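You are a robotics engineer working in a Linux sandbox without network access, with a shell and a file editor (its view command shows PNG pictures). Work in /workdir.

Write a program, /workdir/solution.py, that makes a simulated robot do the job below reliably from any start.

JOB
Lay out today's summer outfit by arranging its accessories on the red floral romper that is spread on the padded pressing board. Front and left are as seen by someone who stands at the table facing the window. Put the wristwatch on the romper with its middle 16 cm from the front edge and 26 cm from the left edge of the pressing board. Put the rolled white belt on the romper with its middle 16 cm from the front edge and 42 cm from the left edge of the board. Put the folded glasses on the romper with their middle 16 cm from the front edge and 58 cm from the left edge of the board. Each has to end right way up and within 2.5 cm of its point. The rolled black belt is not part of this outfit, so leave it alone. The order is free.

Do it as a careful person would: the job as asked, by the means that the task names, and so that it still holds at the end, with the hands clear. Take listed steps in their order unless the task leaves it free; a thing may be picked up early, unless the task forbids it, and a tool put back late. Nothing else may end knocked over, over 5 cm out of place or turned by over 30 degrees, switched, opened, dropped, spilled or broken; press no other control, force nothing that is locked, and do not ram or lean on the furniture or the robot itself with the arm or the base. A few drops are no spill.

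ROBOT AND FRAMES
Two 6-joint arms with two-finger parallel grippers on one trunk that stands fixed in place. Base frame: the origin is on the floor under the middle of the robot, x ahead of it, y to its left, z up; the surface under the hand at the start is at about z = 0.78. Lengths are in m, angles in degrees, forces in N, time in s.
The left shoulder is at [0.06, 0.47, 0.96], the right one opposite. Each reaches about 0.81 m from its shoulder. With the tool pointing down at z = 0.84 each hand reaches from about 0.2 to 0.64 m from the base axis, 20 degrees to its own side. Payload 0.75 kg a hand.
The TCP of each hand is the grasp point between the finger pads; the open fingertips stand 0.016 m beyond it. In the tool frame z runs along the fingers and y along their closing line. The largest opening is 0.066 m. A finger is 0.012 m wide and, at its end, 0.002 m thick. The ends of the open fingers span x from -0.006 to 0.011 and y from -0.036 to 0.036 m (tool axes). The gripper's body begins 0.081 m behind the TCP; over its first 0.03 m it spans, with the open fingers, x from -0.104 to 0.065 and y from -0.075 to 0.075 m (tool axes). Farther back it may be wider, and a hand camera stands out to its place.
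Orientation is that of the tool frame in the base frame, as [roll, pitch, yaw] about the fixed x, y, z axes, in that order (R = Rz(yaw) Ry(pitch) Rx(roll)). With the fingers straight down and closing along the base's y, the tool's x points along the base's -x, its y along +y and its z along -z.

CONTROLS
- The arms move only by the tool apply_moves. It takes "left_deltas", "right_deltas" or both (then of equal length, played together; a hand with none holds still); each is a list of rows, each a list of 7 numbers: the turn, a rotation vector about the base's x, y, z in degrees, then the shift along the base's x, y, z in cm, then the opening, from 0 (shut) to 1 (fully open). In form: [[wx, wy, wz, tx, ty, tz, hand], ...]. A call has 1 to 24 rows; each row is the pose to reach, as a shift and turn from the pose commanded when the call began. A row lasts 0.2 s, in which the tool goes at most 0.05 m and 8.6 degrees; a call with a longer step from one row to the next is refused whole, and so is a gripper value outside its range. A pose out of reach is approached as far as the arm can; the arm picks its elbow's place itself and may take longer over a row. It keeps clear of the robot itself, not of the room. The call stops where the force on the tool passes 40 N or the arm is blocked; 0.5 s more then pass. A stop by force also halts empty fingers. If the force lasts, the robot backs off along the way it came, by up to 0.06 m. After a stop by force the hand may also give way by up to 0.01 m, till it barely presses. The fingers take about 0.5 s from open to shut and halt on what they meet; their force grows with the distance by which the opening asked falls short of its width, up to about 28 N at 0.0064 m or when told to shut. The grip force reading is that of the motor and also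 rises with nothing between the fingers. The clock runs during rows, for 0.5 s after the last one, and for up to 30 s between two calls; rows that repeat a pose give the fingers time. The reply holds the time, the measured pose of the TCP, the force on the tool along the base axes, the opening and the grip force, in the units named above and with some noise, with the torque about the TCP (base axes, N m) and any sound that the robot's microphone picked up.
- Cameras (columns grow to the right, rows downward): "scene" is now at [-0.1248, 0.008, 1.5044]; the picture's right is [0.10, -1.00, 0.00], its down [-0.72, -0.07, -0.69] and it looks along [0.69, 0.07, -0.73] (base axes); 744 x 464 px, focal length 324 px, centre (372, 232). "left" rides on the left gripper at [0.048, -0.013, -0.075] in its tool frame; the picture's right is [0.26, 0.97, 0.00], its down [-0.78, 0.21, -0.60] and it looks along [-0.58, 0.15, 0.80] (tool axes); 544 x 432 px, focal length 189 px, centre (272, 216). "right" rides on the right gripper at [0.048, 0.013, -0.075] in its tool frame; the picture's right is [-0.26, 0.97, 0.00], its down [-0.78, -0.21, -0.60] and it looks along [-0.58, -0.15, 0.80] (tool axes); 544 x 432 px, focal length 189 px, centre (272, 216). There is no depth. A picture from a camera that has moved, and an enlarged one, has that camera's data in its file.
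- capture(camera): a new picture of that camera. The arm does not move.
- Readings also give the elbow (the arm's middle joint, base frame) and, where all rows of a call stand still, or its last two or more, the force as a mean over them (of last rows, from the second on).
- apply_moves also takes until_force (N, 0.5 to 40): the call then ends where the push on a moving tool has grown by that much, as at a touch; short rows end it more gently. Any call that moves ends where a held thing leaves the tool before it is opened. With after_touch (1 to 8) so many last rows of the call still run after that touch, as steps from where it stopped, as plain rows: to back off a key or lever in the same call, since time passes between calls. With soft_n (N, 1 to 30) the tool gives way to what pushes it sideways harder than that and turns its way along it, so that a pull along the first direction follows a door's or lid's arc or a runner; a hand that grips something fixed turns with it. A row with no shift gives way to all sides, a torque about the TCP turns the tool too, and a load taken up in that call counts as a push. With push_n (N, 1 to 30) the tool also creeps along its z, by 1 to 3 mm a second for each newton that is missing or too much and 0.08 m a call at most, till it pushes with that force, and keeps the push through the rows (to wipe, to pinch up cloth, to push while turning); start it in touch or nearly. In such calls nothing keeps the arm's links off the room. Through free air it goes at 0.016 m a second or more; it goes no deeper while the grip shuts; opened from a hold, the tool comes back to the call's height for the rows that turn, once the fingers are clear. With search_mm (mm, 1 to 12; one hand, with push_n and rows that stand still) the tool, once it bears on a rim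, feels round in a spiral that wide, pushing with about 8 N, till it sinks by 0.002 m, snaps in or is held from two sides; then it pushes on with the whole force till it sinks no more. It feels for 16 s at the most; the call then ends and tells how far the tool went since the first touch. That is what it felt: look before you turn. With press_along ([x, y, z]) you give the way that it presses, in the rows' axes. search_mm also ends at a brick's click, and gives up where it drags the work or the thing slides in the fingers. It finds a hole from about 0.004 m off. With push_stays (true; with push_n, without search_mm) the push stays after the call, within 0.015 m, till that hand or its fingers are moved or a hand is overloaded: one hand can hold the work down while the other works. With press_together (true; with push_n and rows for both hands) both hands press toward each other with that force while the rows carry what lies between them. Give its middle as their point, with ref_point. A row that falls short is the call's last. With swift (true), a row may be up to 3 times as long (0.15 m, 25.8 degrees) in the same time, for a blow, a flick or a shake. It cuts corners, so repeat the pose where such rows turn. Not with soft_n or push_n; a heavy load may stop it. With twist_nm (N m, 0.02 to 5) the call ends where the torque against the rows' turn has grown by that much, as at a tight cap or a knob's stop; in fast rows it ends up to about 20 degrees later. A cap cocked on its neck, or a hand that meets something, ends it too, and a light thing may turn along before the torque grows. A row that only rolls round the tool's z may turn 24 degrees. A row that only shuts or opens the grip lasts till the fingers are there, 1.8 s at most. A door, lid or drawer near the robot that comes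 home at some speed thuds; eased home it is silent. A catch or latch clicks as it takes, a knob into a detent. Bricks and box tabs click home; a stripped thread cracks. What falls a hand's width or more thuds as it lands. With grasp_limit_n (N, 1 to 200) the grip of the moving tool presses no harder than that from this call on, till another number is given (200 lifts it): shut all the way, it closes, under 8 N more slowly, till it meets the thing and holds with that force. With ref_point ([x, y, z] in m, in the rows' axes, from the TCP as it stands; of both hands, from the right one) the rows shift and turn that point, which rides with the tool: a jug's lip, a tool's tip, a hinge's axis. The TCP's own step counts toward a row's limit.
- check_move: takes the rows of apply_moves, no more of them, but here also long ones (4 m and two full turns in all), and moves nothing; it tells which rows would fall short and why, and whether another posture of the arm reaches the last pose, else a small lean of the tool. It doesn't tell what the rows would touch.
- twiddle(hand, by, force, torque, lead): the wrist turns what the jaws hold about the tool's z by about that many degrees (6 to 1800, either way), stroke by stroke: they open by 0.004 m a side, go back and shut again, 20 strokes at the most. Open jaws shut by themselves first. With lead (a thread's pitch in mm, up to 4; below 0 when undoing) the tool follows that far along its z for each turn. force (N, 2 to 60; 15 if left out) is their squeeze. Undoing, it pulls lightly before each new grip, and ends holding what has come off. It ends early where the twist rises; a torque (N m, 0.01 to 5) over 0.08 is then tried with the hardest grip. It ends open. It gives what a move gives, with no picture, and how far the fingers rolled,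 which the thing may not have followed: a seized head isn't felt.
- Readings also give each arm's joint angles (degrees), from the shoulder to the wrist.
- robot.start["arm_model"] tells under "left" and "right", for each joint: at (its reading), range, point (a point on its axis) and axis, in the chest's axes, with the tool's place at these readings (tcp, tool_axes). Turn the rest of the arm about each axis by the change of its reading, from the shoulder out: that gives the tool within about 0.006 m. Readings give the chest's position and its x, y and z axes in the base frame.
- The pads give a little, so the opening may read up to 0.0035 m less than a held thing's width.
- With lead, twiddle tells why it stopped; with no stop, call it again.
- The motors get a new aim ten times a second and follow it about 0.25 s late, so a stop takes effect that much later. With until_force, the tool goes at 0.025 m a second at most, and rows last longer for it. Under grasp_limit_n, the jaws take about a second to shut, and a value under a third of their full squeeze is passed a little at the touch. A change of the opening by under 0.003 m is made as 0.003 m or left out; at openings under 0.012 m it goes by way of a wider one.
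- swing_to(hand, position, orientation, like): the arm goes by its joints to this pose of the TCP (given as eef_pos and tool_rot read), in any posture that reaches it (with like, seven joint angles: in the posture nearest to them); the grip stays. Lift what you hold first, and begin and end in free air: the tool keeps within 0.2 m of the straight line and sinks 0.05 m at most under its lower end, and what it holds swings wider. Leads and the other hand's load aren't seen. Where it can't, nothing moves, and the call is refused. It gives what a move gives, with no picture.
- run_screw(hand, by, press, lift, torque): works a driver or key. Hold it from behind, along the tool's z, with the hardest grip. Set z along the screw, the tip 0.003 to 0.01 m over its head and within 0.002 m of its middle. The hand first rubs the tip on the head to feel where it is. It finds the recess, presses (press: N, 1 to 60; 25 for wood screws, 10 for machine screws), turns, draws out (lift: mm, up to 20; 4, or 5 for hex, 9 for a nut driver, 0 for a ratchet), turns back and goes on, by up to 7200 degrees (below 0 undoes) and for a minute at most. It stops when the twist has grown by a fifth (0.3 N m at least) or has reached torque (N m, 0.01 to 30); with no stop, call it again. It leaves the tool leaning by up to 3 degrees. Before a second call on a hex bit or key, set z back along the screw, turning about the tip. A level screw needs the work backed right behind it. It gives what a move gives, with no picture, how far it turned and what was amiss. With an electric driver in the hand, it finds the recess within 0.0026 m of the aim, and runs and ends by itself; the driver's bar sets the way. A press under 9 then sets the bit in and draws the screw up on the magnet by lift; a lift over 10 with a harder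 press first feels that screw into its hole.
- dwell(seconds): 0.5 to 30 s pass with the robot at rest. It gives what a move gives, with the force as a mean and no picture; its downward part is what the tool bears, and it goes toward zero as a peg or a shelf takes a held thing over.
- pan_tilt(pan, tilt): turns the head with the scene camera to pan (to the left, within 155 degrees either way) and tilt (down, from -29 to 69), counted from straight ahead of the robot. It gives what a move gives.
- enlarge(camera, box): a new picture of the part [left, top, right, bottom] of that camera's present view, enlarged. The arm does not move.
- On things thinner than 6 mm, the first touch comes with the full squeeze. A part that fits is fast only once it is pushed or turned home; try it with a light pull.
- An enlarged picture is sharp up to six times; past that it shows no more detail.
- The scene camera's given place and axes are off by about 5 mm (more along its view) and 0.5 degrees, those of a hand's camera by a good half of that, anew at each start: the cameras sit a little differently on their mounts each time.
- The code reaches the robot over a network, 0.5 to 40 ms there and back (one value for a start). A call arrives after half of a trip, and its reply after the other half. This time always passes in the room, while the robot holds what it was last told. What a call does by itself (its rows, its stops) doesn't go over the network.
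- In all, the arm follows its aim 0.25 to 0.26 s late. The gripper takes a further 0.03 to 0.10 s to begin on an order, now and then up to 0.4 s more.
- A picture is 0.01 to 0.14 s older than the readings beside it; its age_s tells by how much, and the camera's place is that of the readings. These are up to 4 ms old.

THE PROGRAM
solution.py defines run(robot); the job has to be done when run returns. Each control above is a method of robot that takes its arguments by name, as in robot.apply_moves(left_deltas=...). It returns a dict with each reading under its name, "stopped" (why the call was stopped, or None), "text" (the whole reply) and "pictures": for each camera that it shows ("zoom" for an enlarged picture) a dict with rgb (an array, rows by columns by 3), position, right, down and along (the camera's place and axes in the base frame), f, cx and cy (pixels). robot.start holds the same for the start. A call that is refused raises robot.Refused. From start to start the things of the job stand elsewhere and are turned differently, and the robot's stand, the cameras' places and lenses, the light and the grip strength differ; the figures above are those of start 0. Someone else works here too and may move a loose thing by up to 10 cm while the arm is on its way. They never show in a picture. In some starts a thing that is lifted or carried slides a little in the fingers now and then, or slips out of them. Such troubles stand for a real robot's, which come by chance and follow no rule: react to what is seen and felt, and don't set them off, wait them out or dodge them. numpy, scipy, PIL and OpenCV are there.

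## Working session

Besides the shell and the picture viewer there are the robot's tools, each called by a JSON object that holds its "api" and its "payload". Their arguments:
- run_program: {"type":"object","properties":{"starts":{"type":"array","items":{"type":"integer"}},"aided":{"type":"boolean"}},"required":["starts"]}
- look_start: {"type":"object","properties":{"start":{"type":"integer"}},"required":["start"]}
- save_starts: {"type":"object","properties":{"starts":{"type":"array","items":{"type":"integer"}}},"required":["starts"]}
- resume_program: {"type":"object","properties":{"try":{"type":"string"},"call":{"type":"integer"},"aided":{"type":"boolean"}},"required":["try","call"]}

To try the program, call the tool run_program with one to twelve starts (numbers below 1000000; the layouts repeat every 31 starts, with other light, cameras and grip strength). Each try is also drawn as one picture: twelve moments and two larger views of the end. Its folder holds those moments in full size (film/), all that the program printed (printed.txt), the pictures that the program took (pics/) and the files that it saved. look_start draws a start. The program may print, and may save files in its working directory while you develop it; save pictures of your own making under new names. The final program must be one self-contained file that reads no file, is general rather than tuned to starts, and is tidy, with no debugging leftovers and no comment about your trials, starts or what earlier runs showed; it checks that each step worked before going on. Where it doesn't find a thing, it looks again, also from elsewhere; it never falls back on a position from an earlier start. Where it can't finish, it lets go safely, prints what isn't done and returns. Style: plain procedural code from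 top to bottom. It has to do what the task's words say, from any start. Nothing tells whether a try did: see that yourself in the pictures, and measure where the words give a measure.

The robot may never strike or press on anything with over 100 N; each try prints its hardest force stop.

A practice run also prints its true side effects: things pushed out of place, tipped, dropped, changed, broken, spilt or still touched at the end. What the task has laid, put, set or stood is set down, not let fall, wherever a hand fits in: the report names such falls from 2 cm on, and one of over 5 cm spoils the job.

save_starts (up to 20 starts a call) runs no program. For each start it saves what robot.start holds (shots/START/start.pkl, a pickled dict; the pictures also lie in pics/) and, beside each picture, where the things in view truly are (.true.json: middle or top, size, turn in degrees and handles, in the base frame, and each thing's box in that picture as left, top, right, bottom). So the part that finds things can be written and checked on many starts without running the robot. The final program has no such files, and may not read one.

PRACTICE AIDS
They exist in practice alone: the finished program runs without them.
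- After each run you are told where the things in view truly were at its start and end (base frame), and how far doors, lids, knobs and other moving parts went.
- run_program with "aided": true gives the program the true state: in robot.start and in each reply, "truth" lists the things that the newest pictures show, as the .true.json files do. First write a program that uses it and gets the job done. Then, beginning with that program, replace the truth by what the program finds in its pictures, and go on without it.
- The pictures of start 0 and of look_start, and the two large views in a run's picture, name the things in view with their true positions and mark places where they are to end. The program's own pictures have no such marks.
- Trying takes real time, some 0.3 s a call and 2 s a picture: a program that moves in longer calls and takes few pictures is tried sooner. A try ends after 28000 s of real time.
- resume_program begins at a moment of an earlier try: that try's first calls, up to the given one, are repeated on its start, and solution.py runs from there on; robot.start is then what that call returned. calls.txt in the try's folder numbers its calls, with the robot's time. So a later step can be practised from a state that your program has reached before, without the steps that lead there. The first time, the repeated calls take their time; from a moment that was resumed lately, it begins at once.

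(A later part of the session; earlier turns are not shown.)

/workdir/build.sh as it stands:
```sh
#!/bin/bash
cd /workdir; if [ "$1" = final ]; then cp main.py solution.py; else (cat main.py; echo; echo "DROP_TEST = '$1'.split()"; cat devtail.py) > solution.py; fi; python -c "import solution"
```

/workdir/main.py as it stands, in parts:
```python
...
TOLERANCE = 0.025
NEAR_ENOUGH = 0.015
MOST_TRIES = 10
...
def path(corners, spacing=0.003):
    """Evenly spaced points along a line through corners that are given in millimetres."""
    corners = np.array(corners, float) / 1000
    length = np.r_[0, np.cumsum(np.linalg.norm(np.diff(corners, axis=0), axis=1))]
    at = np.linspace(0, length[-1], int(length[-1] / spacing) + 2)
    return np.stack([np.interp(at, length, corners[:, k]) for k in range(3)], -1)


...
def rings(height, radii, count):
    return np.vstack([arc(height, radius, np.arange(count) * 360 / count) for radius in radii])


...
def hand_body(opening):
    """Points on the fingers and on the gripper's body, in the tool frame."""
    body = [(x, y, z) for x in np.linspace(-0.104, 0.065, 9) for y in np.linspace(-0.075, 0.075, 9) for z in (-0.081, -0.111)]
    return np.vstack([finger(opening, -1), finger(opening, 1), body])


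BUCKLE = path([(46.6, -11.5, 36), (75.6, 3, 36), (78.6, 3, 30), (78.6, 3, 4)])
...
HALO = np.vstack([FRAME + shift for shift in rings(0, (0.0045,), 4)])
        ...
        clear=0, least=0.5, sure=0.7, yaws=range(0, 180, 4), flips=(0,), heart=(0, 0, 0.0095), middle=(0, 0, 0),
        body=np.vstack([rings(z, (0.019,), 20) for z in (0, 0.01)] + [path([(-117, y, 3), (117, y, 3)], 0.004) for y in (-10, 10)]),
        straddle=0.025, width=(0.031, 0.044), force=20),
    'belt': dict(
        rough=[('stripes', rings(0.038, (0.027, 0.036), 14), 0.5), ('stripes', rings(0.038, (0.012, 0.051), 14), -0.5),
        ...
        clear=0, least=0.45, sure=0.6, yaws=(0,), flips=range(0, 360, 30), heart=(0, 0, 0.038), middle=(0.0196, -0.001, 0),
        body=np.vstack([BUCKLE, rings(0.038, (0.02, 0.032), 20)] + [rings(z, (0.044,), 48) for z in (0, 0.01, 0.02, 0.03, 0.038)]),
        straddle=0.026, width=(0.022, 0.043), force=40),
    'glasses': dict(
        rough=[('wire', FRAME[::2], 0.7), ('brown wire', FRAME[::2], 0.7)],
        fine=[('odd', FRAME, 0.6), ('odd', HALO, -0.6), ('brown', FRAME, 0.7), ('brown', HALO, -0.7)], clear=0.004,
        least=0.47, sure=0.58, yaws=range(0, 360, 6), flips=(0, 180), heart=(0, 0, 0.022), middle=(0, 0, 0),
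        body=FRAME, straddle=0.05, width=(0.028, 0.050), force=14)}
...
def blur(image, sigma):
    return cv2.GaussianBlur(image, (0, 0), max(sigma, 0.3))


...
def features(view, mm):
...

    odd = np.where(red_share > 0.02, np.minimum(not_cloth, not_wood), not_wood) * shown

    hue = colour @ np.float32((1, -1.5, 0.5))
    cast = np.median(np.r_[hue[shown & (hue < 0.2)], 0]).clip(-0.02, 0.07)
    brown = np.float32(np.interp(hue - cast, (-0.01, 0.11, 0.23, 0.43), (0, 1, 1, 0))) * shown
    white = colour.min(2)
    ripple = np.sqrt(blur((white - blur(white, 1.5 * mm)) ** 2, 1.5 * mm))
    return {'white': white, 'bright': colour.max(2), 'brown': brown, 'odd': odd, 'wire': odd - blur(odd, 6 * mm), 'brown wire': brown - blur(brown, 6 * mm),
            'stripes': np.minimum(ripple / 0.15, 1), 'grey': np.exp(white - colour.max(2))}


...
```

```bash
cd /workdir && sed -n 300,600p main.py
```

```text
            mean = trial[best].mean(0)
    return float(match[best[0]]), pose + level(shifts[best[0]], turns[best[0], 2])


def in_sight(view, terms, pose, clear):
    """The terms without their hidden points.

    Points that stand for the ground beside a thing also have to be clear of the thing itself.
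    """
    pixels = [np.stack(project(view, placed(points, pose)), -1) for _, points, _ in terms]
    itself = cKDTree(pixels[0])
    clear = 1000 * clear * pixels_per_mm(view, pose[:3])
    seen = []
    for (name, points, weight), at in zip(terms, pixels):
        keep = sample(np.float32(view['hidden']), view, placed(points, pose)[None])[0] < 0.5
        if weight < 0:
            keep &= itself.query(at)[0] >= clear
        seen.append((name, points[keep] if keep.sum() > 3 else points, weight))
    return seen


def fit_thing(view, maps, kind, poses, spread):
    """The best (match, pose) of a kind of thing, from several first guesses."""
    fits = []
    for pose in poses:
        rough, fine = [in_sight(view, kind[marks], pose, kind['clear']) for marks in ('rough', 'fine')]
        stages = [(rough, 2.5, 5), (rough + fine, 1.0, 6), (fine, 0.4, 8)]
        fits += [fit(view, maps, stages[skip:], pose, kind['heart'], spread) for skip in (0, 1)]
    return best_of(fits)


def outline_terms(name, edges, grow):
    return [(name, edges(grow), 1.0), (name, edges(-grow), -1.0)]


def best_of(matches):
    return max(matches, key=lambda found: found[0])


# ---------------------------------------------------------------- moving a hand

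def attitude(heading, lean, side=0):
    """The tool pointing down, its fingertips leaning toward the heading and to the left of it."""
    return turn('z', heading) * turn('x', side) * turn('y', 180 - lean)


def tool_pose(hand):
    return np.array(READINGS[hand + '_eef_pos']), turn('xyz', READINGS[hand + '_tool_rot'])


def rows_to(hand, position, rotation, shares):
    """Rows that cover the given shares of the way from the measured pose to another one."""
    here, facing = tool_pose(hand)
    way = np.r_[(rotation * facing.inv()).as_rotvec(degrees=True), (position - here) * 100]
    return [(way * share).tolist() + [JAWS[hand] / FULLY_OPEN] for share in shares]


def move(robot, hand, position, rotation, pace=0.03, tries=1, within=0.002):
    """Go straight to a pose, making up for the joints' friction in further tries; False if stopped."""
    for _ in range(tries):
        here, facing = tool_pose(hand)
        angle = np.degrees((rotation * facing.inv()).magnitude())
        count = int(min(max(np.linalg.norm(position - here) / pace, angle / 6), 23)) + 1
        rows = rows_to(hand, position, rotation, np.arange(1, count + 1) / count)
        try:
            READINGS.update(robot.apply_moves(**{hand + '_deltas': rows}))
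        except robot.Refused:
            return False
        if READINGS['stopped']:
            return False
        if np.linalg.norm(position - tool_pose(hand)[0]) < within:
            break
    return True


def creep(robot, hand, position, rotation, way, step=0.005, firm=0.0):
    """Go to a pose in short steps along a line; False if the hand comes to rest on something.

    A touch shows as steps that fall short, or as an upward force beyond the joints' drag.  Friction
    holds the arm still for some steps at first, and may by itself stop a call once.  Within `firm`
    of the end the hand gives in sooner.
    """
    left = (position - tool_pose(hand)[0]) @ way
    drags, stalls, stops = [], 0, 0
    while left > 0.001:
        ahead = min(step, left + 0.001)
        if not move(robot, hand, position - way * (left - ahead), rotation):
            stops += 1
            if stops > 1 or left < firm or shut(hand):
                return False
        before, left = left, (position - tool_pose(hand)[0]) @ way
        stalls = stalls + 1 if before - left < 0.4 * ahead else 0
        force = READINGS[hand + '_ft_force'][2]
        bearing = force - max(np.median(drags or 10), 4)
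        if way[2] < 0 and bearing > (7 if not stalls else 2.5 if left < firm else 4.5):
            return False
        if before - left > 0.6 * ahead:
            drags.append(force)
        if stalls >= (5 if drags else 8):
            return False
    return True


def ease_off(robot, hand):
    """Take the push off what the hand rests on; the joints' friction keeps it about where it is."""
    here, facing = tool_pose(hand)
    move(robot, hand, here + 0.012 * UP, facing)


def set_jaws(robot, hand, opening, force=200):
    JAWS[hand] = opening
    rows = [[0, 0, 0, 0, 0, 0, opening / FULLY_OPEN]] * 2
    READINGS.update(robot.apply_moves(**{hand + '_deltas': rows}, grasp_limit_n=force))


def shut(hand):
    return READINGS[hand + '_opening'] < 0.003


def holds(hand, name):
    least, most = KINDS[name]['width']
    return least < READINGS[hand + '_opening'] < most


def park(robot, hand):
    """Go up, then beside the work and out of the scene camera's way."""
    here, facing = tool_pose(hand)
    if here[2] < 0.91:
        inward = 0.1 * (SHOULDER[hand] - here) * (1, 1, 0)
        move(robot, hand, np.r_[(here + inward)[:2], 0.94], facing, tries=2, within=0.03)
    move(robot, hand, SHOULDER[hand] + (0.24, 0, 0.06), attitude(0, 0), pace=0.04, tries=2, within=0.03)


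# ---------------------------------------------------------------- looking

def carried(view, position, rotation):
    """A camera's data in the frame in which its present frame has the given pose."""
    axes = {key: rotation.apply(view[key]) for key in ('right', 'down', 'along')}
    return dict(view, position=rotation.apply(view['position']) + position, **axes)


def in_tool_frame(view, hand):
    here, facing = tool_pose(hand)
    return carried(view, -facing.inv().apply(here), facing.inv())


def outline_mask(view, points):
    corners = np.stack(project(view, points), -1).clip(-1e4, 1e4)
    mask = np.zeros(view['rgb'].shape[:2], np.uint8)
    return cv2.fillConvexPoly(mask, cv2.convexHull(np.int32(corners)), 1) > 0


def picture(robot, camera, points):
    """An enlarged picture of the part of the camera's view that holds the points."""
    origin, rotation = (np.zeros(3), Rotation.identity()) if camera == 'scene' else tool_pose(camera)
    u, v = project(carried(CAMERAS[camera], origin, rotation), points)
    height, width = CAMERAS[camera]['rgb'].shape[:2]
    left, top = int(np.clip(u.min(), 0, width - 40)), int(np.clip(v.min(), 0, height - 40))
    box = [left, top, int(np.clip(u.max(), left + 40, width)), int(np.clip(v.max(), top + 40, height))]
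    view = dict(robot.enlarge(camera=camera, box=box)['pictures']['zoom'])
    view['position'] = view['position'] + rotation.apply(MOUNT_ERROR.get(camera, np.zeros(3)))
    view['hidden'] = np.pad(np.zeros(np.subtract(view['rgb'].shape[:2], 2), bool), 1, constant_values=True)
    if camera != 'scene':
        for side in (-1, 1):
            points = around(finger(READINGS[camera + '_opening'], side, 0.07), 0.001)
            view['hidden'] |= outline_mask(view, rotation.apply(points) + origin)
    return view


def look(robot, camera, points, scale):
    """A picture of the points as from above, with so many pixels to the millimetre, and its feature maps."""
    view = from_above(picture(robot, camera, points), points, scale)
    return view, features(view, scale)


def around(points, margin):
    return np.vstack([points + (a * margin, b * margin, 0) for a in (-1, 1) for b in (-1, 1)])


def calibrate_hand(robot, hand):
    """Park the hand and find where its camera sits, from where it shows the fingertips."""
    CAMERAS[hand] = in_tool_frame(robot.start['pictures'][hand], hand)
    views = []
    for _ in range(2):
        here, facing = tool_pose(hand)
        views.append(in_tool_frame(picture(robot, hand, facing.apply(around(finger_edges(8), 0.008)) + here), hand))
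        if len(views) == 1:
            park(robot, hand)
    maps = [{'bright': log_colour(view['rgb']).max(2)} for view in views]
    stages = [(outline_terms('bright', finger_edges, grow), sigma, 6) for grow, sigma in ((3, 2.5), (2, 1), (1, 0.3))]
    match, pose = best_of(fit(view, bright, stages, level(depth * view['along']), (0, 0, 0), (0.002, 0.003, 0, 0))
                          for view, bright in zip(views, maps) for depth in (-0.005, 0, 0.005))
    if match > 0.3:
        MOUNT_ERROR[hand] = -pose[:3]


def find_board(robot, pan, tilt):
    """The pose of the middle of the board's front edge, or None.  Its width also ranges the camera."""
    READINGS.update(robot.pan_tilt(pan=pan, tilt=tilt))
    view = CAMERAS['scene'] = robot.capture(camera='scene')['pictures']['scene']
    colour = log_colour(view['rgb'])
    maps = {'warm': np.tanh(2 * (colour[..., 1] - colour[..., 2]))}
    _, pose = scan(view, maps, outline_terms('warm', board_edges, 12), (0.25, -0.35), (0.7, 0.3), TABLE,
                   range(-20, 21, 2), step=0.006)[0]
    stages = [(outline_terms('warm', board_edges, grow), sigma, 8) for grow, sigma in ((8, 4), (3, 1))]
    match, pose = fit(view, maps, stages, pose, (0, 0, 0), (0.005, 0.01, 0, 1))
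    if match < 0.15:
        return None
    MOUNT_ERROR['scene'] = view['along'] * (TABLE - pose[2]) / view['along'][2]
    return pose + level(MOUNT_ERROR['scene'])


def belt_is_white(view, maps, pose):
    toward = view['position'] - pose[:3]
    angles = np.degrees(np.arctan2(toward[1], toward[0])) + np.arange(-50, 51, 5)
    wall = np.stack([arc(height, 0.041, angles) for height in (0.01, 0.018, 0.026)]) + pose[:3]
    ground = rings(0, (0.08, 0.1), 24)[None] + pose[:3]
    return np.median(sample(maps['white'], view, wall)) > np.median(sample(maps['bright'], view, ground)) - 1.1


def examine(robot, camera, board, name, spot):
    """Look closely for a kind of thing near a spot; gives (match, pose, name of what is there)."""
    kind = KINDS[name]
    spot = np.r_[spot[:2], surface_at(board, spot[:3])]
    view, maps = look(robot, camera, around(spot + [(0, 0, 0), (0, 0, 0.04)], 0.04 + np.abs(kind['body']).max()), 2)
    _, pose = scan(view, maps, kind['rough'], spot - 0.03, spot + 0.03, spot[2], kind['yaws'])[0]
    guesses = [resting(board, name, pose + level((0, 0, 0), flip)) for flip in kind['flips']]
    _, pose = fit_thing(view, maps, kind, guesses, (0.003, 0, 3, 15 if kind is KINDS['belt'] else 4))
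    guesses = [resting(board, name, pose + level((ahead, 0, 0))) for ahead in (0, -0.007, 0.007)]
    match, pose = fit_thing(view, maps, kind, guesses, (0.003, 0, 1, 4))
    if kind is KINDS['belt']:
        name = 'belt' if belt_is_white(view, maps, pose) else 'black belt'
    return match, pose, name


def likely_spots(robot, camera, name, expected, tiles):
    """Where to look for a thing: first where it should be, then where the whole work area hints at it."""
    if name in expected:
        yield expected[name]
    if not tiles:
        for y in (0.22, -0.3):
            middle = np.array([0.48, y, (TABLE + CLOTH) / 2])
            tiles.append((middle, *look(robot, camera, around(middle[None], 0.33), 1)))
    kind = KINDS[name]
    hints = [hint for middle, view, maps in tiles
             for hint in scan(view, maps, kind['rough'], middle - 0.28, middle + 0.28, middle[2], kind['yaws'], 4)]
    for _, spot in sorted(hints, key=lambda hint: -hint[0])[:5]:
        yield spot


def survey(robot, camera, board, expected):
    """The poses of the things that a camera finds, by name."""
    things, tiles = {}, []
    for name, kind in KINDS.items():
        best = kind['least']
        for spot in likely_spots(robot, camera, name, expected, tiles):
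            if any(other != name and np.linalg.norm((pose - spot)[:2]) < 0.025 for other, pose in things.items()):
                continue
            match, pose, found = examine(robot, camera, board, name, spot)
            if found == name and match > best:
                best, things[name] = match, pose
            if best > kind['sure']:
                break
    return things


def look_round(robot, expected):
    """The poses of the board and of the things.  While one is missing, the head turns, then the hands look."""
    board, things = None, {}
    for pan, tilt in HEAD_POSES:
        found = find_board(robot, pan, tilt)
        if found is not None:
            seen = survey(robot, 'scene', found, expected)
            if len(seen) >= len(things):
                board, things = found, seen
        if things.keys() >= FROM_LEFT.keys():
            break
    for hand, shoulder in SHOULDER.items():
        if board is not None and not things.keys() >= FROM_LEFT.keys():
            move(robot, hand, np.array([0.4, 0.4 * shoulder[1], 1.02]), attitude(0, -15), pace=0.04, tries=2, within=0.02)
            things = survey(robot, hand, board, expected) | things
            park(robot, hand)
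    return board, things


def hand_look(robot, hand, name, pose, search=0.0):
    """The pose of a thing near the given one, as the hand has to go by it, or None."""
    kind = KINDS[name]
    core = kind['body'][np.abs(kind['body'][:, 0]) < 0.07]
    view, maps = look(robot, hand, around(placed(core, pose), 0.03 + search), 3)
    if search:
        _, spot = scan(view, maps, kind['rough'], pose[:2] - search, pose[:2] + search, pose[2], [pose[3]])[0]
        pose = np.r_[spot[:3], pose[3:]]
    sight = placed(kind['heart'], pose) - view['position']
    guesses = [pose + level(sight / np.linalg.norm(sight) * depth) for depth in (0, -0.007, 0.007)]
    match, seen = fit_thing(view, maps, kind, guesses, (0.003, 0.006, 3, 3))
    if name == 'belt' or not search:
        seen[3] = pose[3]
    return seen if match > 0.8 * kind['least'] else None
```

```bash
cd /workdir && sed -n 600,900p main.py
```

```text
# ---------------------------------------------------------------- choosing a grasp

def grasps(name):
    """Ways to take a thing, in its own frame: (dislike, TCP, tool rotation, way in, opening)."""
    def grasp(dislike, spot, tip_height, rotation, opening, way=None):
        tips = rotation.apply([(x, y * opening, 0.015) for x in (-0.001, 0.01) for y in (-0.5, 0.5)])
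        way = rotation.apply(UP) if way is None else way
        return dislike, np.r_[spot[:2], tip_height - tips[:, 2].min()], rotation, way, opening

    if name == 'watch':
        return [grasp(lean / 60, np.zeros(2), 0.0025, attitude(heading, lean), 0.054, -UP)
                for heading in (0, 180) for lean in (20, 30, 35, 40, 45)]
    if name == 'belt':
        return [grasp(dislike, turn('z', heading).apply((0.0085 - 0.00018 * lean, side * 0.0285, 0)), tip_height,
                      attitude(heading, lean), 0.054, attitude(heading, lean + 6).apply(UP))
                for heading in range(0, 360, 15) for side in (-1, 1) if abs((heading + 90 * side + 180) % 360 - 180) > 55
                for dislike, lean, tip_height in ((0, 20, 0.026), (0.15, 25, 0.026), (0.3, 30, 0.026),
                                                  (0.8, 35, 0.027), (1.5, 40, 0.0285))]
    return [grasp(lean / 60 + (20 - tip) / 30 + abs(along) * 20, np.array([along, 0.001 + 0.00035 * tip]), 0.008,
                  attitude(heading, lean, tip if heading else -tip), 0.058)
            for heading in (0, 180) for lean in (10, 18, 25) for tip in (20, 10, 0) for along in (-0.015, 0, 0.015)]


def tool_at(grasp, pose):
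    """The tool's position and rotation, and its way in, for a thing at the given pose."""
    _, point, rotation, way, _ = grasp
    lying = turn('zxy', pose[3:])
    return placed(point, pose), lying * rotation, lying.apply(way)


def strain(hand, grasp, pose):
    """How awkward it is for an arm to hold a thing there: stretched, cramped, twisted or with a straight wrist."""
    position, rotation, _ = tool_at(grasp, pose)
    wrist = position - rotation.apply(0.2 * UP) - SHOULDER[hand]
    reach = np.linalg.norm(wrist)
    outward = np.r_[wrist[:2], 0] / np.linalg.norm(wrist[:2])
    if not 0.17 < reach < 0.592 or rotation.apply((-1, 0, 0)) @ outward < -0.45:
        return np.inf
    slope = np.arcsin(wrist[2] / reach) - np.arccos(reach / 0.606)
    bend = np.degrees(np.arccos(rotation.apply(UP) @ (np.cos(slope) * outward + np.sin(slope) * UP)))
    return max(reach - 0.555, 0) * 30 + max(28 - bend, 0) / 8


def crowding(obstacles, points, room):
    return max(room - obstacles.query(points, distance_upper_bound=room)[0].min(), 0) / room


def obstacles_for(board, things, name):
    """The board's front edge, the other things and the places that are kept for them."""
    edge = path([(0, -500 * BOARD_SIZE[1], 12), (0, 500 * BOARD_SIZE[1], 12)], 0.004)
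    others = [placed(KINDS[other]['body'], pose) for other, pose in things.items() if other != name]
    return cKDTree(np.vstack([placed(edge, board)] + others))


def make_plan(robot, board, things, name, tries):
    """The best (hand, grasp, end pose) that is in reach and clear of the other things, or None.

    Where no grasp serves for the whole way, the end is a halfway place on the table.  The more
    tries have gone before, the readier it is to choose another grasp.
    """
    pose = things[name]
    whim = np.random.default_rng(tries)
    obstacles = obstacles_for(board, things, name)
    kept = [rings(0.005, (0.055,), 40) + goal_point(board, other) for other in FROM_LEFT
            if other != name and (other not in things or miss(board, other, things[other]) > NEAR_ENOUGH)]
    neighbours = cKDTree(np.vstack([obstacles.data] + kept))
    ends = [(0, goal_pose(board, name, pose[3] + change)) for change in range(-175, 180, 5)]
    halfway = np.array([board[0] - 0.1, pose[1], TABLE])
    if np.linalg.norm(halfway - pose[:3]) > 0.04:
        ends += [(4, level(halfway, pose[3] + change)) for change in range(-30, 31, 15)]
    ends = [(cost + abs(end[3] - pose[3]) / 90 + 3 * crowding(neighbours, placed(KINDS[name]['body'], end), 0.035), end)
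            for cost, end in ends]
    plans = []
    for grasp in grasps(name):
        body = grasp[2].apply(hand_body(grasp[4])) + grasp[1]
        for hand in SHOULDER:
            taking = grasp[0] + strain(hand, grasp, pose) + 5 * crowding(obstacles, placed(body, pose), 0.012)
            taking += whim.random() * 0.5 * max(tries - 2, 0)
            if np.isfinite(taking):
                costs = [(taking + cost + strain(hand, grasp, end), end) for cost, end in ends]
                ways = [(cost + 5 * crowding(obstacles, placed(body, end), 0.015), hand, grasp, end)
                        for cost, end in costs if np.isfinite(cost)]
                plans += sorted(ways, key=lambda plan: plan[0])[:2]
    for margin in (0.012, 0):
        for _, hand, grasp, end in sorted(plans, key=lambda plan: plan[0])[:80]:
            stops = [tool_at(grasp, stop) for stop in (pose - level((margin, 0, margin)), (pose + end) / 2, end)]
            rows = [rows_to(hand, position, rotation, [1])[0] for position, rotation, _ in stops]
            if 'every row is in reach' in robot.check_move(**{hand + '_deltas': rows})['text']:
                return hand, grasp, end
    return None


def shift_for_room(board, pose, tries):
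    """How far ahead the watch has to slide if the board or the robot's body leaves no room to grip it."""
    gap = turn('z', -board[3]).apply(board[:3] - pose[:3])[0]
    if (0.016 if tries < 4 else 0) < gap < (0.045 if tries else 0.036):
        return gap - 0.07
    return 0.33 - pose[0] if pose[0] < (0.28 if tries else 0.268) else 0


def carrying_height(board, things, name, grasp, end):
    """How high the underside of a thing travels: just over the romper, unless something is in its way."""
    obstacles = obstacles_for(board, things, name)
    load = np.vstack([KINDS[name]['body'], grasp[2].apply(hand_body(grasp[4])) + grasp[1]])
    poses = [things[name] + (end - things[name]) * share for share in np.linspace(0.15, 0.9, 12)]
    for height in CLOTH + np.array([0.022, 0.034, 0.046]):
        if not any(crowding(obstacles, placed(load, level((*pose[:2], height), pose[3])), 0.012) for pose in poses):
            return height
    return CLOTH + 0.058


# ---------------------------------------------------------------- taking and laying down

def off_line(hand, grasp, pose):
    """How far the hand is from the line along which it has to go in."""
    position, _, way = tool_at(grasp, pose)
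    return np.linalg.norm(np.cross(position - tool_pose(hand)[0], way))


def withdraw(robot, hand, name):
    """Draw the open fingers up from around a thing, in the plane of their pads."""
    here, facing = tool_pose(hand)
    closing = facing.apply((0, 1, 0))
    way = np.cross(closing, np.cross(UP, closing))
    way /= np.linalg.norm(way)
    creep(robot, hand, here + way * KINDS[name]['straddle'], facing, way, step=0.01)


def line_up(robot, hand, name, grasp, pose, slack):
    """Bring the open hand just over a thing; gives its pose as the hand finds it, or None if it has gone."""
    straddle = KINDS[name]['straddle']
    position, rotation, way = tool_at(grasp, pose)
    JAWS[hand] = grasp[4]
    over = position - rotation.apply(UP) * (straddle + 0.035)
    if not (move(robot, hand, over + 0.05 * UP, rotation, pace=0.04) and move(robot, hand, over, rotation)):
        return None
    seen = hand_look(robot, hand, name, pose, search=0.035)
    if seen is None or np.linalg.norm((seen - pose)[:2]) > slack:
        return None
    for near_enough in (0.0025, 0.003, 0.0035, 0.004, 0.005):
        position, rotation, way = tool_at(grasp, seen)
        move(robot, hand, position - way * straddle, rotation, tries=3)
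        before, seen = seen, hand_look(robot, hand, name, seen)
        if seen is None or np.linalg.norm((seen - before)[:2]) > 0.012:
            return None
        if off_line(hand, grasp, seen) < near_enough:
            return seen
    return None


def take(robot, hand, name, grasp, pose, slack):
    """Grip a thing; gives its pose as the hand found it, or None if the hand is still empty."""
    seen = line_up(robot, hand, name, grasp, pose, slack)
    if seen is None:
        return None
    position, rotation, way = tool_at(grasp, seen)
    if not creep(robot, hand, position, rotation, way, firm=0.006):
        ease_off(robot, hand)
    last = hand_look(robot, hand, name, seen)
    if last is not None:
        seen = last
    if np.linalg.norm(tool_at(grasp, seen)[0] - tool_pose(hand)[0]) < 0.009:
        set_jaws(robot, hand, 0.0, KINDS[name]['force'])
        if holds(hand, name):
            return seen
        set_jaws(robot, hand, grasp[4])
    withdraw(robot, hand, name)
    return None


def slide_watch(robot, pose, shift):
    """Slide the watch along the table with the shut fingertips on its dial; gives where it should be now."""
    hand = 'left' if pose[1] > 0 else 'right'
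    touch = (0, 0.025 * UP, attitude(-pose[3], 0), -UP, 0.054)
    seen = line_up(robot, hand, 'watch', touch, pose, 0.035)
    if seen is not None:
        set_jaws(robot, hand, 0.0)
        position, rotation, way = tool_at(touch, seen)
        if not creep(robot, hand, position - 0.012 * UP, rotation, way, firm=0.02):
            move(robot, hand, tool_pose(hand)[0] + shift, rotation, pace=0.008)
            pose = pose + level(shift)
        withdraw(robot, hand, 'watch')
        set_jaws(robot, hand, FULLY_OPEN)
    park(robot, hand)
    return pose


def set_down(robot, hand, name, grasp, pose):
    """Lower the held thing onto the surface at the given pose till it rests there, and let go."""
    position, rotation, _ = tool_at(grasp, pose)
    if not shut(hand):
        if not creep(robot, hand, position - 0.02 * UP, rotation, -UP, firm=0.032):
            ease_off(robot, hand)
        set_jaws(robot, hand, grasp[4])
        withdraw(robot, hand, name)


def lay_out(robot, board, things, name, tries):
    """One more try at bringing a thing to its place; gives the pose where it should be now."""
    if name == 'watch' and (ahead := shift_for_room(board, things[name], tries)):
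        return slide_watch(robot, things[name], np.array([ahead, 0, 0]))
    plan = make_plan(robot, board, things, name, tries)
    if plan is None:
        return things[name]
    hand, grasp, end = plan
    start = take(robot, hand, name, grasp, things[name], 0.035 if tries else 0.022)
    if start is None:
        park(robot, hand)
        return things[name]

    hand_offset = start - things[name]
    height = carrying_height(board, things, name, grasp, end)
    for pose, z, within in ((things[name], height - 0.008, 0.005), (end, height, 0.003)):
        position, rotation, _ = tool_at(grasp, level((*pose[:2], z), pose[3]) + hand_offset)
        move(robot, hand, position, rotation, pace=0.02, tries=4, within=within)
        short = tool_pose(hand)[0] - position
        if not holds(hand, name) or np.linalg.norm(short) > 0.025:
            end = resting(board, name, pose + level(short))
            break
    set_down(robot, hand, name, grasp, end + hand_offset)
    park(robot, hand)
    return end


def run(robot):
    READINGS.update(robot.start)
    for hand in SHOULDER:
        calibrate_hand(robot, hand)

    tries = dict.fromkeys(FROM_LEFT, 0)
    board, things = look_round(robot, {})
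    while True:
        waiting = [name for name in FROM_LEFT if name in things and tries[name] < MOST_TRIES
                   and miss(board, name, things[name]) > NEAR_ENOUGH]
        if not waiting:
            break
        name = min(waiting, key=tries.get)
        expected = things | {name: lay_out(robot, board, things, name, tries[name])}
        tries[name] += 1
        board, things = look_round(robot, expected)

    if board is None:
        print('Not done: the pressing board was not found.')
    for name in FROM_LEFT:
        if name not in things:
            print(f'Not done: {name} not found right way up.')
        elif miss(board, name, things[name]) > TOLERANCE:
            print(f'Not done: {name} {100 * miss(board, name, things[name]):.1f} cm off the point.')
```

```bash
cd /workdir && cp main.py main_v4.py && python - <<'EOF'
s = open('main.py').read()
def rep(a, b):
    global s
    assert s.count(a) == 1, a
    s = s.replace(a, b)
rep("NEAR_ENOUGH = 0.015", "NEAR_ENOUGH = 0.014")
rep("""('brown', HALO, -0.7)], clear=0.004,
        least=0.47, sure=0.58,""", """('brown', HALO, -0.7)],
        clear=0.004, least=0.47, sure=0.58,""")
rep("""    return {'white': white, 'bright': colour.max(2), 'brown': brown, 'odd': odd, 'wire': odd - blur(odd, 6 * mm), 'brown wire': brown - blur(brown, 6 * mm),
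            'stripes': np.minimum(ripple / 0.15, 1), 'grey': np.exp(white - colour.max(2))}""",
"""    return {'white': white, 'bright': colour.max(2), 'grey': np.exp(white - colour.max(2)),
            'stripes': np.minimum(ripple / 0.15, 1), 'odd': odd, 'wire': odd - blur(odd, 6 * mm),
            'brown': brown, 'brown wire': brown - blur(brown, 6 * mm)}""")
open('main.py', 'w').write(s)
EOF
awk '{ if (length($0) > 125) print FILENAME": "FNR": "length($0) }' main.py; python -m pyflakes main.py 2>/dev/null; ./build.sh final && cmp main.py solution.py && echo built; grep -n "truth\|open(\|pickle\|imwrite\|save" solution.py
```

```text
main.py: 103: 126
main.py: 131: 132
main.py: 139: 131
built
```

```bash
cd /workdir && python - <<'EOF'
s = open('main.py').read()
def rep(a, b):
    global s
    assert s.count(a) == 1, a
    s = s.replace(a, b)
rep("""    body = [(x, y, z) for x in np.linspace(-0.104, 0.065, 9) for y in np.linspace(-0.075, 0.075, 9) for z in (-0.081, -0.111)]
""", """    body = [(x, y, z) for x in np.linspace(-0.104, 0.065, 9) for y in np.linspace(-0.075, 0.075, 9)
            for z in (-0.081, -0.111)]
""")
rep("""        body=np.vstack([rings(z, (0.019,), 20) for z in (0, 0.01)] + [path([(-117, y, 3), (117, y, 3)], 0.004) for y in (-10, 10)]),
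""", """        body=np.vstack([rings(z, (0.019,), 20) for z in (0, 0.01)]
                       + [path([(-117, y, 3), (117, y, 3)], 0.004) for y in (-10, 10)]),
""")
rep("""        body=np.vstack([BUCKLE, rings(0.038, (0.02, 0.032), 20)] + [rings(z, (0.044,), 48) for z in (0, 0.01, 0.02, 0.03, 0.038)]),
""", """        body=np.vstack([BUCKLE, rings(0.038, (0.02, 0.032), 20)]
                       + [rings(z, (0.044,), 48) for z in (0, 0.01, 0.02, 0.03, 0.038)]),
""")
open('main.py', 'w').write(s)
EOF
./build.sh final && cmp main.py solution.py && echo built && md5sum solution.py
```

```text
built
0231e6c1aaabf8612c662df8367cb8c1  solution.py
```

{"api": "run_program", "payload": {"starts": [21,22,23,24,25,26,27,28,29,30]}}

```text
start 21: the program ran to its end; ended at 157 s after 150 calls; force stops 0; side effects: none; picture: runs/017_start21/film.png
truly, at the start (base frame, m): white belt middle [0.355, -0.067, 0.799], turned 0.0 degrees; red floral romper middle [0.765, -0.074, 0.793], its own corners [[0.477, -0.44, 0.793], [1.052, -0.439, 0.793], [1.005, 0.283, 0.793], [0.526, 0.283, 0.793]], 100% lying open; folded glasses middle [0.274, -0.28, 0.801], turned 0.0 degrees; wristwatch middle [0.309, 0.133, 0.785], turned 90.0 degrees; rolled belt middle [0.35, -0.4, 0.799], turned 0.0 degrees
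truly, at the end (base frame, m): white belt middle [0.627, -0.07, 0.812], turned -3.0 degrees; red floral romper middle [0.765, -0.074, 0.793], its own corners [[0.477, -0.439, 0.793], [1.052, -0.439, 0.793], [1.005, 0.283, 0.793], [0.526, 0.283, 0.793]], 100% lying open; folded glasses middle [0.621, -0.228, 0.814], turned 6.0 degrees; wristwatch middle [0.626, 0.086, 0.799], turned 129.0 degrees; rolled belt middle [0.35, -0.4, 0.799], turned 0.0 degrees; left hasp middle [0.444, -0.79, 0.873], turned to 100.0 degrees (shut 0.0, open 100.0)
truly, parts that move: left hasp turns from 0 (shut) to 100 (open) degrees: 100 at the start, 100 to 100 on the way, 100 at the end; left table drawer slides from 0 (shut) to 340 (open) mm: 0 at the start, 0 to 0 on the way, 0 at the end; iron heat dial turns from 0 (shut) to 270 (open) degrees: 0 at the start, 0 to 0 on the way, 0 at the end

start 22: the program ran to its end; ended at 206 s after 205 calls; force stops 0; side effects: none; picture: runs/017_start22/film.png
truly, at the start (base frame, m): white belt middle [0.317, -0.098, 0.799], turned 0.0 degrees; red floral romper middle [0.765, -0.074, 0.793], its own corners [[0.477, -0.44, 0.793], [1.052, -0.439, 0.793], [1.005, 0.283, 0.793], [0.526, 0.283, 0.793]], 100% lying open; folded glasses middle [0.365, -0.196, 0.801], turned 0.0 degrees; wristwatch middle [0.432, 0.155, 0.785], turned 90.0 degrees; rolled belt middle [0.35, -0.4, 0.799], turned 0.0 degrees
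truly, at the end (base frame, m): white belt middle [0.641, -0.073, 0.812], turned -2.0 degrees; red floral romper middle [0.764, -0.074, 0.793], its own corners [[0.477, -0.439, 0.793], [1.053, -0.438, 0.793], [1.002, 0.281, 0.793], [0.525, 0.282, 0.793]], 100% lying open; folded glasses middle [0.618, -0.23, 0.814], turned 1.0 degrees; wristwatch middle [0.633, 0.091, 0.799], turned 138.0 degrees; rolled belt middle [0.35, -0.4, 0.799], turned 0.0 degrees; left hasp middle [0.444, -0.79, 0.873], turned to 100.0 degrees (shut 0.0, open 100.0)
truly, parts that move: left hasp turns from 0 (shut) to 100 (open) degrees: 100 at the start, 100 to 100 on the way, 100 at the end; left table drawer slides from 0 (shut) to 340 (open) mm: 0 at the start, 0 to 0 on the way, 0 at the end; iron heat dial turns from 0 (shut) to 270 (open) degrees: 0 at the start, 0 to 0 on the way, 0 at the end

start 23: the program ran to its end; ended at 231 s after 239 calls; force stops 1, the hardest at 40 N; side effects: none; picture: runs/017_start23/film.png
truly, at the start (base frame, m): white belt middle [0.333, -0.122, 0.799], turned 0.0 degrees; red floral romper middle [0.765, -0.074, 0.793], its own corners [[0.477, -0.44, 0.793], [1.052, -0.439, 0.793], [1.005, 0.283, 0.793], [0.526, 0.283, 0.793]], 100% lying open; folded glasses middle [0.383, -0.264, 0.801], turned 0.0 degrees; wristwatch middle [0.364, 0.281, 0.785], turned 90.0 degrees; rolled belt middle [0.35, -0.4, 0.799], turned 0.0 degrees
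truly, at the end (base frame, m): white belt middle [0.631, -0.073, 0.812], turned -5.0 degrees; red floral romper middle [0.765, -0.074, 0.793], its own corners [[0.477, -0.439, 0.793], [1.052, -0.439, 0.793], [1.004, 0.282, 0.793], [0.526, 0.283, 0.793]], 100% lying open; folded glasses middle [0.629, -0.233, 0.814], turned 11.0 degrees; wristwatch middle [0.624, 0.089, 0.799], turned 136.0 degrees; rolled belt middle [0.35, -0.4, 0.799], turned 0.0 degrees; left hasp middle [0.444, -0.79, 0.873], turned to 100.0 degrees (shut 0.0, open 100.0)
truly, parts that move: left hasp turns from 0 (shut) to 100 (open) degrees: 100 at the start, 100 to 100 on the way, 100 at the end; left table drawer slides from 0 (shut) to 340 (open) mm: 0 at the start, 0 to 0 on the way, 0 at the end; iron heat dial turns from 0 (shut) to 270 (open) degrees: 0 at the start, 0 to 0 on the way, 0 at the end

start 24: the program ran to its end; ended at 153 s after 146 calls; force stops 0; side effects: none; picture: runs/017_start24/film.png
truly, at the start (base frame, m): white belt middle [0.39, -0.031, 0.799], turned 0.0 degrees; red floral romper middle [0.765, -0.074, 0.793], its own corners [[0.477, -0.44, 0.793], [1.052, -0.439, 0.793], [1.005, 0.283, 0.793], [0.526, 0.283, 0.793]], 100% lying open; folded glasses middle [0.296, -0.17, 0.801], turned 0.0 degrees; wristwatch middle [0.284, 0.071, 0.785], turned 90.0 degrees; rolled belt middle [0.35, -0.4, 0.799], turned 0.0 degrees
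truly, at the end (base frame, m): white belt middle [0.639, -0.063, 0.812], turned -4.0 degrees; red floral romper middle [0.765, -0.074, 0.793], its own corners [[0.478, -0.439, 0.793], [1.052, -0.439, 0.793], [1.005, 0.283, 0.793], [0.526, 0.283, 0.793]], 100% lying open; folded glasses middle [0.626, -0.235, 0.814], turned 15.0 degrees; wristwatch middle [0.633, 0.088, 0.799], turned 127.0 degrees; rolled belt middle [0.35, -0.4, 0.799], turned 0.0 degrees; left hasp middle [0.444, -0.79, 0.873], turned to 100.0 degrees (shut 0.0, open 100.0)
truly, parts that move: left hasp turns from 0 (shut) to 100 (open) degrees: 100 at the start, 100 to 100 on the way, 100 at the end; left table drawer slides from 0 (shut) to 340 (open) mm: 0 at the start, 0 to 0 on the way, 0 at the end; iron heat dial turns from 0 (shut) to 270 (open) degrees: 0 at the start, 0 to 0 on the way, 0 at the end

start 25: the program ran to its end; ended at 157 s after 158 calls; force stops 1, the hardest at 40 N; side effects: none; picture: runs/017_start25/film.png
truly, at the start (base frame, m): white belt middle [0.292, -0.067, 0.799], turned 0.0 degrees; red floral romper middle [0.765, -0.074, 0.793], its own corners [[0.477, -0.44, 0.793], [1.052, -0.439, 0.793], [1.005, 0.283, 0.793], [0.526, 0.283, 0.793]], 100% lying open; folded glasses middle [0.34, -0.235, 0.801], turned 0.0 degrees; wristwatch middle [0.298, 0.2, 0.785], turned 90.0 degrees; rolled belt middle [0.35, -0.4, 0.799], turned 0.0 degrees
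truly, at the end (base frame, m): white belt middle [0.627, -0.072, 0.812], turned -5.0 degrees; red floral romper middle [0.764, -0.075, 0.793], its own corners [[0.477, -0.439, 0.793], [1.052, -0.439, 0.793], [1.002, 0.282, 0.793], [0.524, 0.28, 0.793]], 100% lying open; folded glasses middle [0.626, -0.232, 0.814], turned 16.0 degrees; wristwatch middle [0.626, 0.091, 0.799], turned 135.0 degrees; rolled belt middle [0.35, -0.4, 0.799], turned 0.0 degrees; left hasp middle [0.444, -0.79, 0.873], turned to 100.0 degrees (shut 0.0, open 100.0)
truly, parts that move: left table drawer slides from 0 (shut) to 340 (open) mm: 0 at the start, 0 to 0 on the way, 0 at the end; left hasp turns from 0 (shut) to 100 (open) degrees: 100 at the start, 100 to 100 on the way, 100 at the end; iron heat dial turns from 0 (shut) to 270 (open) degrees: 0 at the start, 0 to 0 on the way, 0 at the end

start 26: the program ran to its end; ended at 263 s after 267 calls; force stops 1, the hardest at 40 N; side effects: none; picture: runs/017_start26/film.png
truly, at the start (base frame, m): white belt middle [0.387, -0.103, 0.799], turned 0.0 degrees; red floral romper middle [0.765, -0.074, 0.793], its own corners [[0.477, -0.44, 0.793], [1.052, -0.439, 0.793], [1.005, 0.283, 0.793], [0.526, 0.283, 0.793]], 100% lying open; folded glasses middle [0.314, -0.302, 0.801], turned 0.0 degrees; wristwatch middle [0.35, 0.136, 0.785], turned 90.0 degrees; rolled belt middle [0.35, -0.4, 0.799], turned 0.0 degrees
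truly, at the end (base frame, m): white belt middle [0.618, -0.062, 0.812], turned 4.0 degrees; red floral romper middle [0.765, -0.074, 0.793], its own corners [[0.477, -0.439, 0.793], [1.052, -0.439, 0.793], [1.004, 0.282, 0.793], [0.526, 0.283, 0.793]], 100% lying open; folded glasses middle [0.622, -0.229, 0.814], turned 14.0 degrees; wristwatch middle [0.628, 0.089, 0.799], turned 130.0 degrees; rolled belt middle [0.35, -0.4, 0.799], turned 0.0 degrees; left hasp middle [0.444, -0.79, 0.873], turned to 100.0 degrees (shut 0.0, open 100.0)
truly, parts that move: left table drawer slides from 0 (shut) to 340 (open) mm: 0 at the start, 0 to 0 on the way, 0 at the end; left hasp turns from 0 (shut) to 100 (open) degrees: 100 at the start, 100 to 100 on the way, 100 at the end; iron heat dial turns from 0 (shut) to 270 (open) degrees: 0 at the start, 0 to 0 on the way, 0 at the end

start 27: the program ran to its end; ended at 159 s after 154 calls; force stops 1, the hardest at 40 N; side effects: none; picture: runs/017_start27/film.png
truly, at the start (base frame, m): white belt middle [0.326, -0.028, 0.799], turned 0.0 degrees; red floral romper middle [0.765, -0.074, 0.793], its own corners [[0.477, -0.44, 0.793], [1.052, -0.439, 0.793], [1.005, 0.283, 0.793], [0.526, 0.283, 0.793]], 100% lying open; folded glasses middle [0.272, -0.269, 0.801], turned 0.0 degrees; wristwatch middle [0.362, 0.244, 0.785], turned 90.0 degrees; rolled belt middle [0.35, -0.4, 0.799], turned 0.0 degrees
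truly, at the end (base frame, m): white belt middle [0.621, -0.069, 0.812], turned 1.0 degrees; red floral romper middle [0.765, -0.074, 0.793], its own corners [[0.477, -0.439, 0.793], [1.052, -0.439, 0.793], [1.005, 0.283, 0.793], [0.526, 0.283, 0.793]], 100% lying open; folded glasses middle [0.616, -0.232, 0.814], turned 11.0 degrees; wristwatch middle [0.632, 0.095, 0.799], turned 142.0 degrees; rolled belt middle [0.35, -0.4, 0.799], turned 0.0 degrees; left hasp middle [0.444, -0.79, 0.873], turned to 100.0 degrees (shut 0.0, open 100.0)
truly, parts that move: left table drawer slides from 0 (shut) to 340 (open) mm: 0 at the start, 0 to 0 on the way, 0 at the end; left hasp turns from 0 (shut) to 100 (open) degrees: 100 at the start, 100 to 100 on the way, 100 at the end; iron heat dial turns from 0 (shut) to 270 (open) degrees: 0 at the start, 0 to 0 on the way, 0 at the end

start 28: the program ran to its end; ended at 153 s after 143 calls; force stops 0; side effects: none; picture: runs/017_start28/film.png
truly, at the start (base frame, m): white belt middle [0.333, -0.1, 0.799], turned 0.0 degrees; red floral romper middle [0.765, -0.074, 0.793], its own corners [[0.477, -0.44, 0.793], [1.052, -0.439, 0.793], [1.005, 0.283, 0.793], [0.526, 0.283, 0.793]], 100% lying open; folded glasses middle [0.287, -0.309, 0.801], turned 0.0 degrees; wristwatch middle [0.328, 0.227, 0.785], turned 90.0 degrees; rolled belt middle [0.35, -0.4, 0.799], turned 0.0 degrees
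truly, at the end (base frame, m): white belt middle [0.632, -0.072, 0.812], turned -5.0 degrees; red floral romper middle [0.765, -0.074, 0.793], its own corners [[0.477, -0.439, 0.793], [1.052, -0.439, 0.793], [1.004, 0.282, 0.793], [0.526, 0.283, 0.793]], 100% lying open; folded glasses middle [0.632, -0.233, 0.814], turned 14.0 degrees; wristwatch middle [0.63, 0.088, 0.799], turned 141.0 degrees; rolled belt middle [0.35, -0.4, 0.799], turned 0.0 degrees; left hasp middle [0.444, -0.79, 0.873], turned to 100.0 degrees (shut 0.0, open 100.0)
truly, parts that move: left hasp turns from 0 (shut) to 100 (open) degrees: 100 at the start, 100 to 100 on the way, 100 at the end; left table drawer slides from 0 (shut) to 340 (open) mm: 0 at the start, 0 to 0 on the way, 0 at the end; iron heat dial turns from 0 (shut) to 270 (open) degrees: 0 at the start, 0 to 0 on the way, 0 at the end

start 29: the program ran to its end; ended at 259 s after 253 calls; force stops 0; side effects: none; picture: runs/017_start29/film.png
truly, at the start (base frame, m): white belt middle [0.294, -0.025, 0.799], turned 0.0 degrees; red floral romper middle [0.765, -0.074, 0.793], its own corners [[0.477, -0.44, 0.793], [1.052, -0.439, 0.793], [1.005, 0.283, 0.793], [0.526, 0.283, 0.793]], 100% lying open; folded glasses middle [0.305, -0.245, 0.801], turned 0.0 degrees; wristwatch middle [0.353, 0.172, 0.785], turned 90.0 degrees; rolled belt middle [0.35, -0.4, 0.799], turned 0.0 degrees
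truly, at the end (base frame, m): white belt middle [0.628, -0.074, 0.812], turned 15.0 degrees; red floral romper middle [0.764, -0.075, 0.793], its own corners [[0.477, -0.439, 0.793], [1.052, -0.439, 0.793], [1.002, 0.282, 0.793], [0.525, 0.28, 0.793]], 100% lying open; folded glasses middle [0.624, -0.229, 0.814], turned 18.0 degrees; wristwatch middle [0.633, 0.088, 0.799], turned 133.0 degrees; rolled belt middle [0.35, -0.4, 0.799], turned 0.0 degrees; left hasp middle [0.444, -0.79, 0.873], turned to 100.0 degrees (shut 0.0, open 100.0)
truly, parts that move: left table drawer slides from 0 (shut) to 340 (open) mm: 0 at the start, 0 to 0 on the way, 0 at the end; left hasp turns from 0 (shut) to 100 (open) degrees: 100 at the start, 100 to 100 on the way, 100 at the end; iron heat dial turns from 0 (shut) to 270 (open) degrees: 0 at the start, 0 to 0 on the way, 0 at the end

start 30: the program ran to its end; ended at 157 s after 156 calls; force stops 0; side effects: none; picture: runs/017_start30/film.png
truly, at the start (base frame, m): white belt middle [0.348, -0.048, 0.799], turned 0.0 degrees; red floral romper middle [0.765, -0.074, 0.793], its own corners [[0.477, -0.44, 0.793], [1.052, -0.439, 0.793], [1.005, 0.283, 0.793], [0.526, 0.283, 0.793]], 100% lying open; folded glasses middle [0.343, -0.284, 0.801], turned 0.0 degrees; wristwatch middle [0.315, 0.195, 0.785], turned 90.0 degrees; rolled belt middle [0.35, -0.4, 0.799], turned 0.0 degrees
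truly, at the end (base frame, m): white belt middle [0.623, -0.069, 0.812], turned -1.0 degrees; red floral romper middle [0.765, -0.074, 0.793], its own corners [[0.476, -0.437, 0.793], [1.052, -0.439, 0.793], [1.005, 0.283, 0.793], [0.526, 0.282, 0.793]], 100% lying open; folded glasses middle [0.62, -0.228, 0.814], turned 9.0 degrees; wristwatch middle [0.624, 0.096, 0.799], turned 128.0 degrees; rolled belt middle [0.35, -0.4, 0.799], turned 0.0 degrees; left hasp middle [0.444, -0.79, 0.873], turned to 100.0 degrees (shut 0.0, open 100.0)
truly, parts that move: left hasp turns from 0 (shut) to 100 (open) degrees: 100 at the start, 100 to 100 on the way, 100 at the end; left table drawer slides from 0 (shut) to 340 (open) mm: 0 at the start, 0 to 0 on the way, 0 at the end; iron heat dial turns from 0 (shut) to 270 (open) degrees: 0 at the start, 0 to 0 on the way, 0 at the end
```

```bash
cd /workdir && python - <<'EOF'
import numpy as np
E = {21:((.626,.086),(.627,-.07),(.621,-.228)),22:((.633,.091),(.641,-.073),(.618,-.23)),23:((.624,.089),(.631,-.073),(.629,-.233)),
24:((.633,.088),(.639,-.063),(.626,-.235)),25:((.626,.091),(.627,-.072),(.626,-.232)),26:((.628,.089),(.618,-.062),(.622,-.229)),
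27:((.632,.095),(.621,-.069),(.616,-.232)),28:((.63,.088),(.632,-.072),(.632,-.233)),29:((.633,.088),(.628,-.074),(.624,-.229)),30:((.624,.096),(.623,-.069),(.62,-.228))}
for s,e in E.items():
    e=np.array(e)
    print(s, *[np.round(1000*np.linalg.norm(e-np.array([(x,.09),(x,-.07),(x,-.23)]),axis=1),1) for x in (.625,.62)])
EOF
for s in 21 22 23 24 25 26 27 28 29 30; do echo "== $s: $(cat runs/017_start$s/printed.txt | head -5)"; done; ls runs/017_start23; head -20 runs/017_start23/calls.txt | cut -c1-260
```

```text
21 [4.1 2.  4.5] [7.2 7.  2.2]
22 [ 8.1 16.3  7. ] [13.  21.2  2. ]
23 [1.4 6.7 5. ] [ 4.1 11.4  9.5]
24 [ 8.2 15.7  5.1] [13.2 20.2  7.8]
25 [1.4 2.8 2.2] [6.1 7.3 6.3]
26 [ 3.2 10.6  3.2] [8.1 8.2 2.2]
27 [8.6 4.1 9.2] [13.   1.4  4.5]
28 [5.4 7.3 7.6] [10.2 12.2 12.4]
29 [8.2 5.  1.4] [13.2  8.9  4.1]
30 [6.1 2.2 5.4] [7.2 3.2 2. ]
== 21: 
== 22: 
== 23: 
== 24: 
== 25: 
== 26: 
== 27: 
== 28: 
== 29: 
== 30: 
calls.txt
film
film.png
pics
printed.txt
solution.py
1 0.1 s enlarge
2 2.6 s apply_moves
3 2.6 s enlarge
4 3.0 s enlarge
5 4.9 s apply_moves
6 4.9 s enlarge
7 6.3 s pan_tilt
8 6.3 s capture
9 6.4 s enlarge
10 6.6 s enlarge
11 7.0 s enlarge
12 7.7 s enlarge
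13 10.5 s enlarge
14 12.2 s enlarge
15 15.0 s check_move
16 19.0 s apply_moves
17 19.9 s apply_moves
18 19.9 s enlarge
19 21.4 s apply_moves
20 21.4 s enlarge
```

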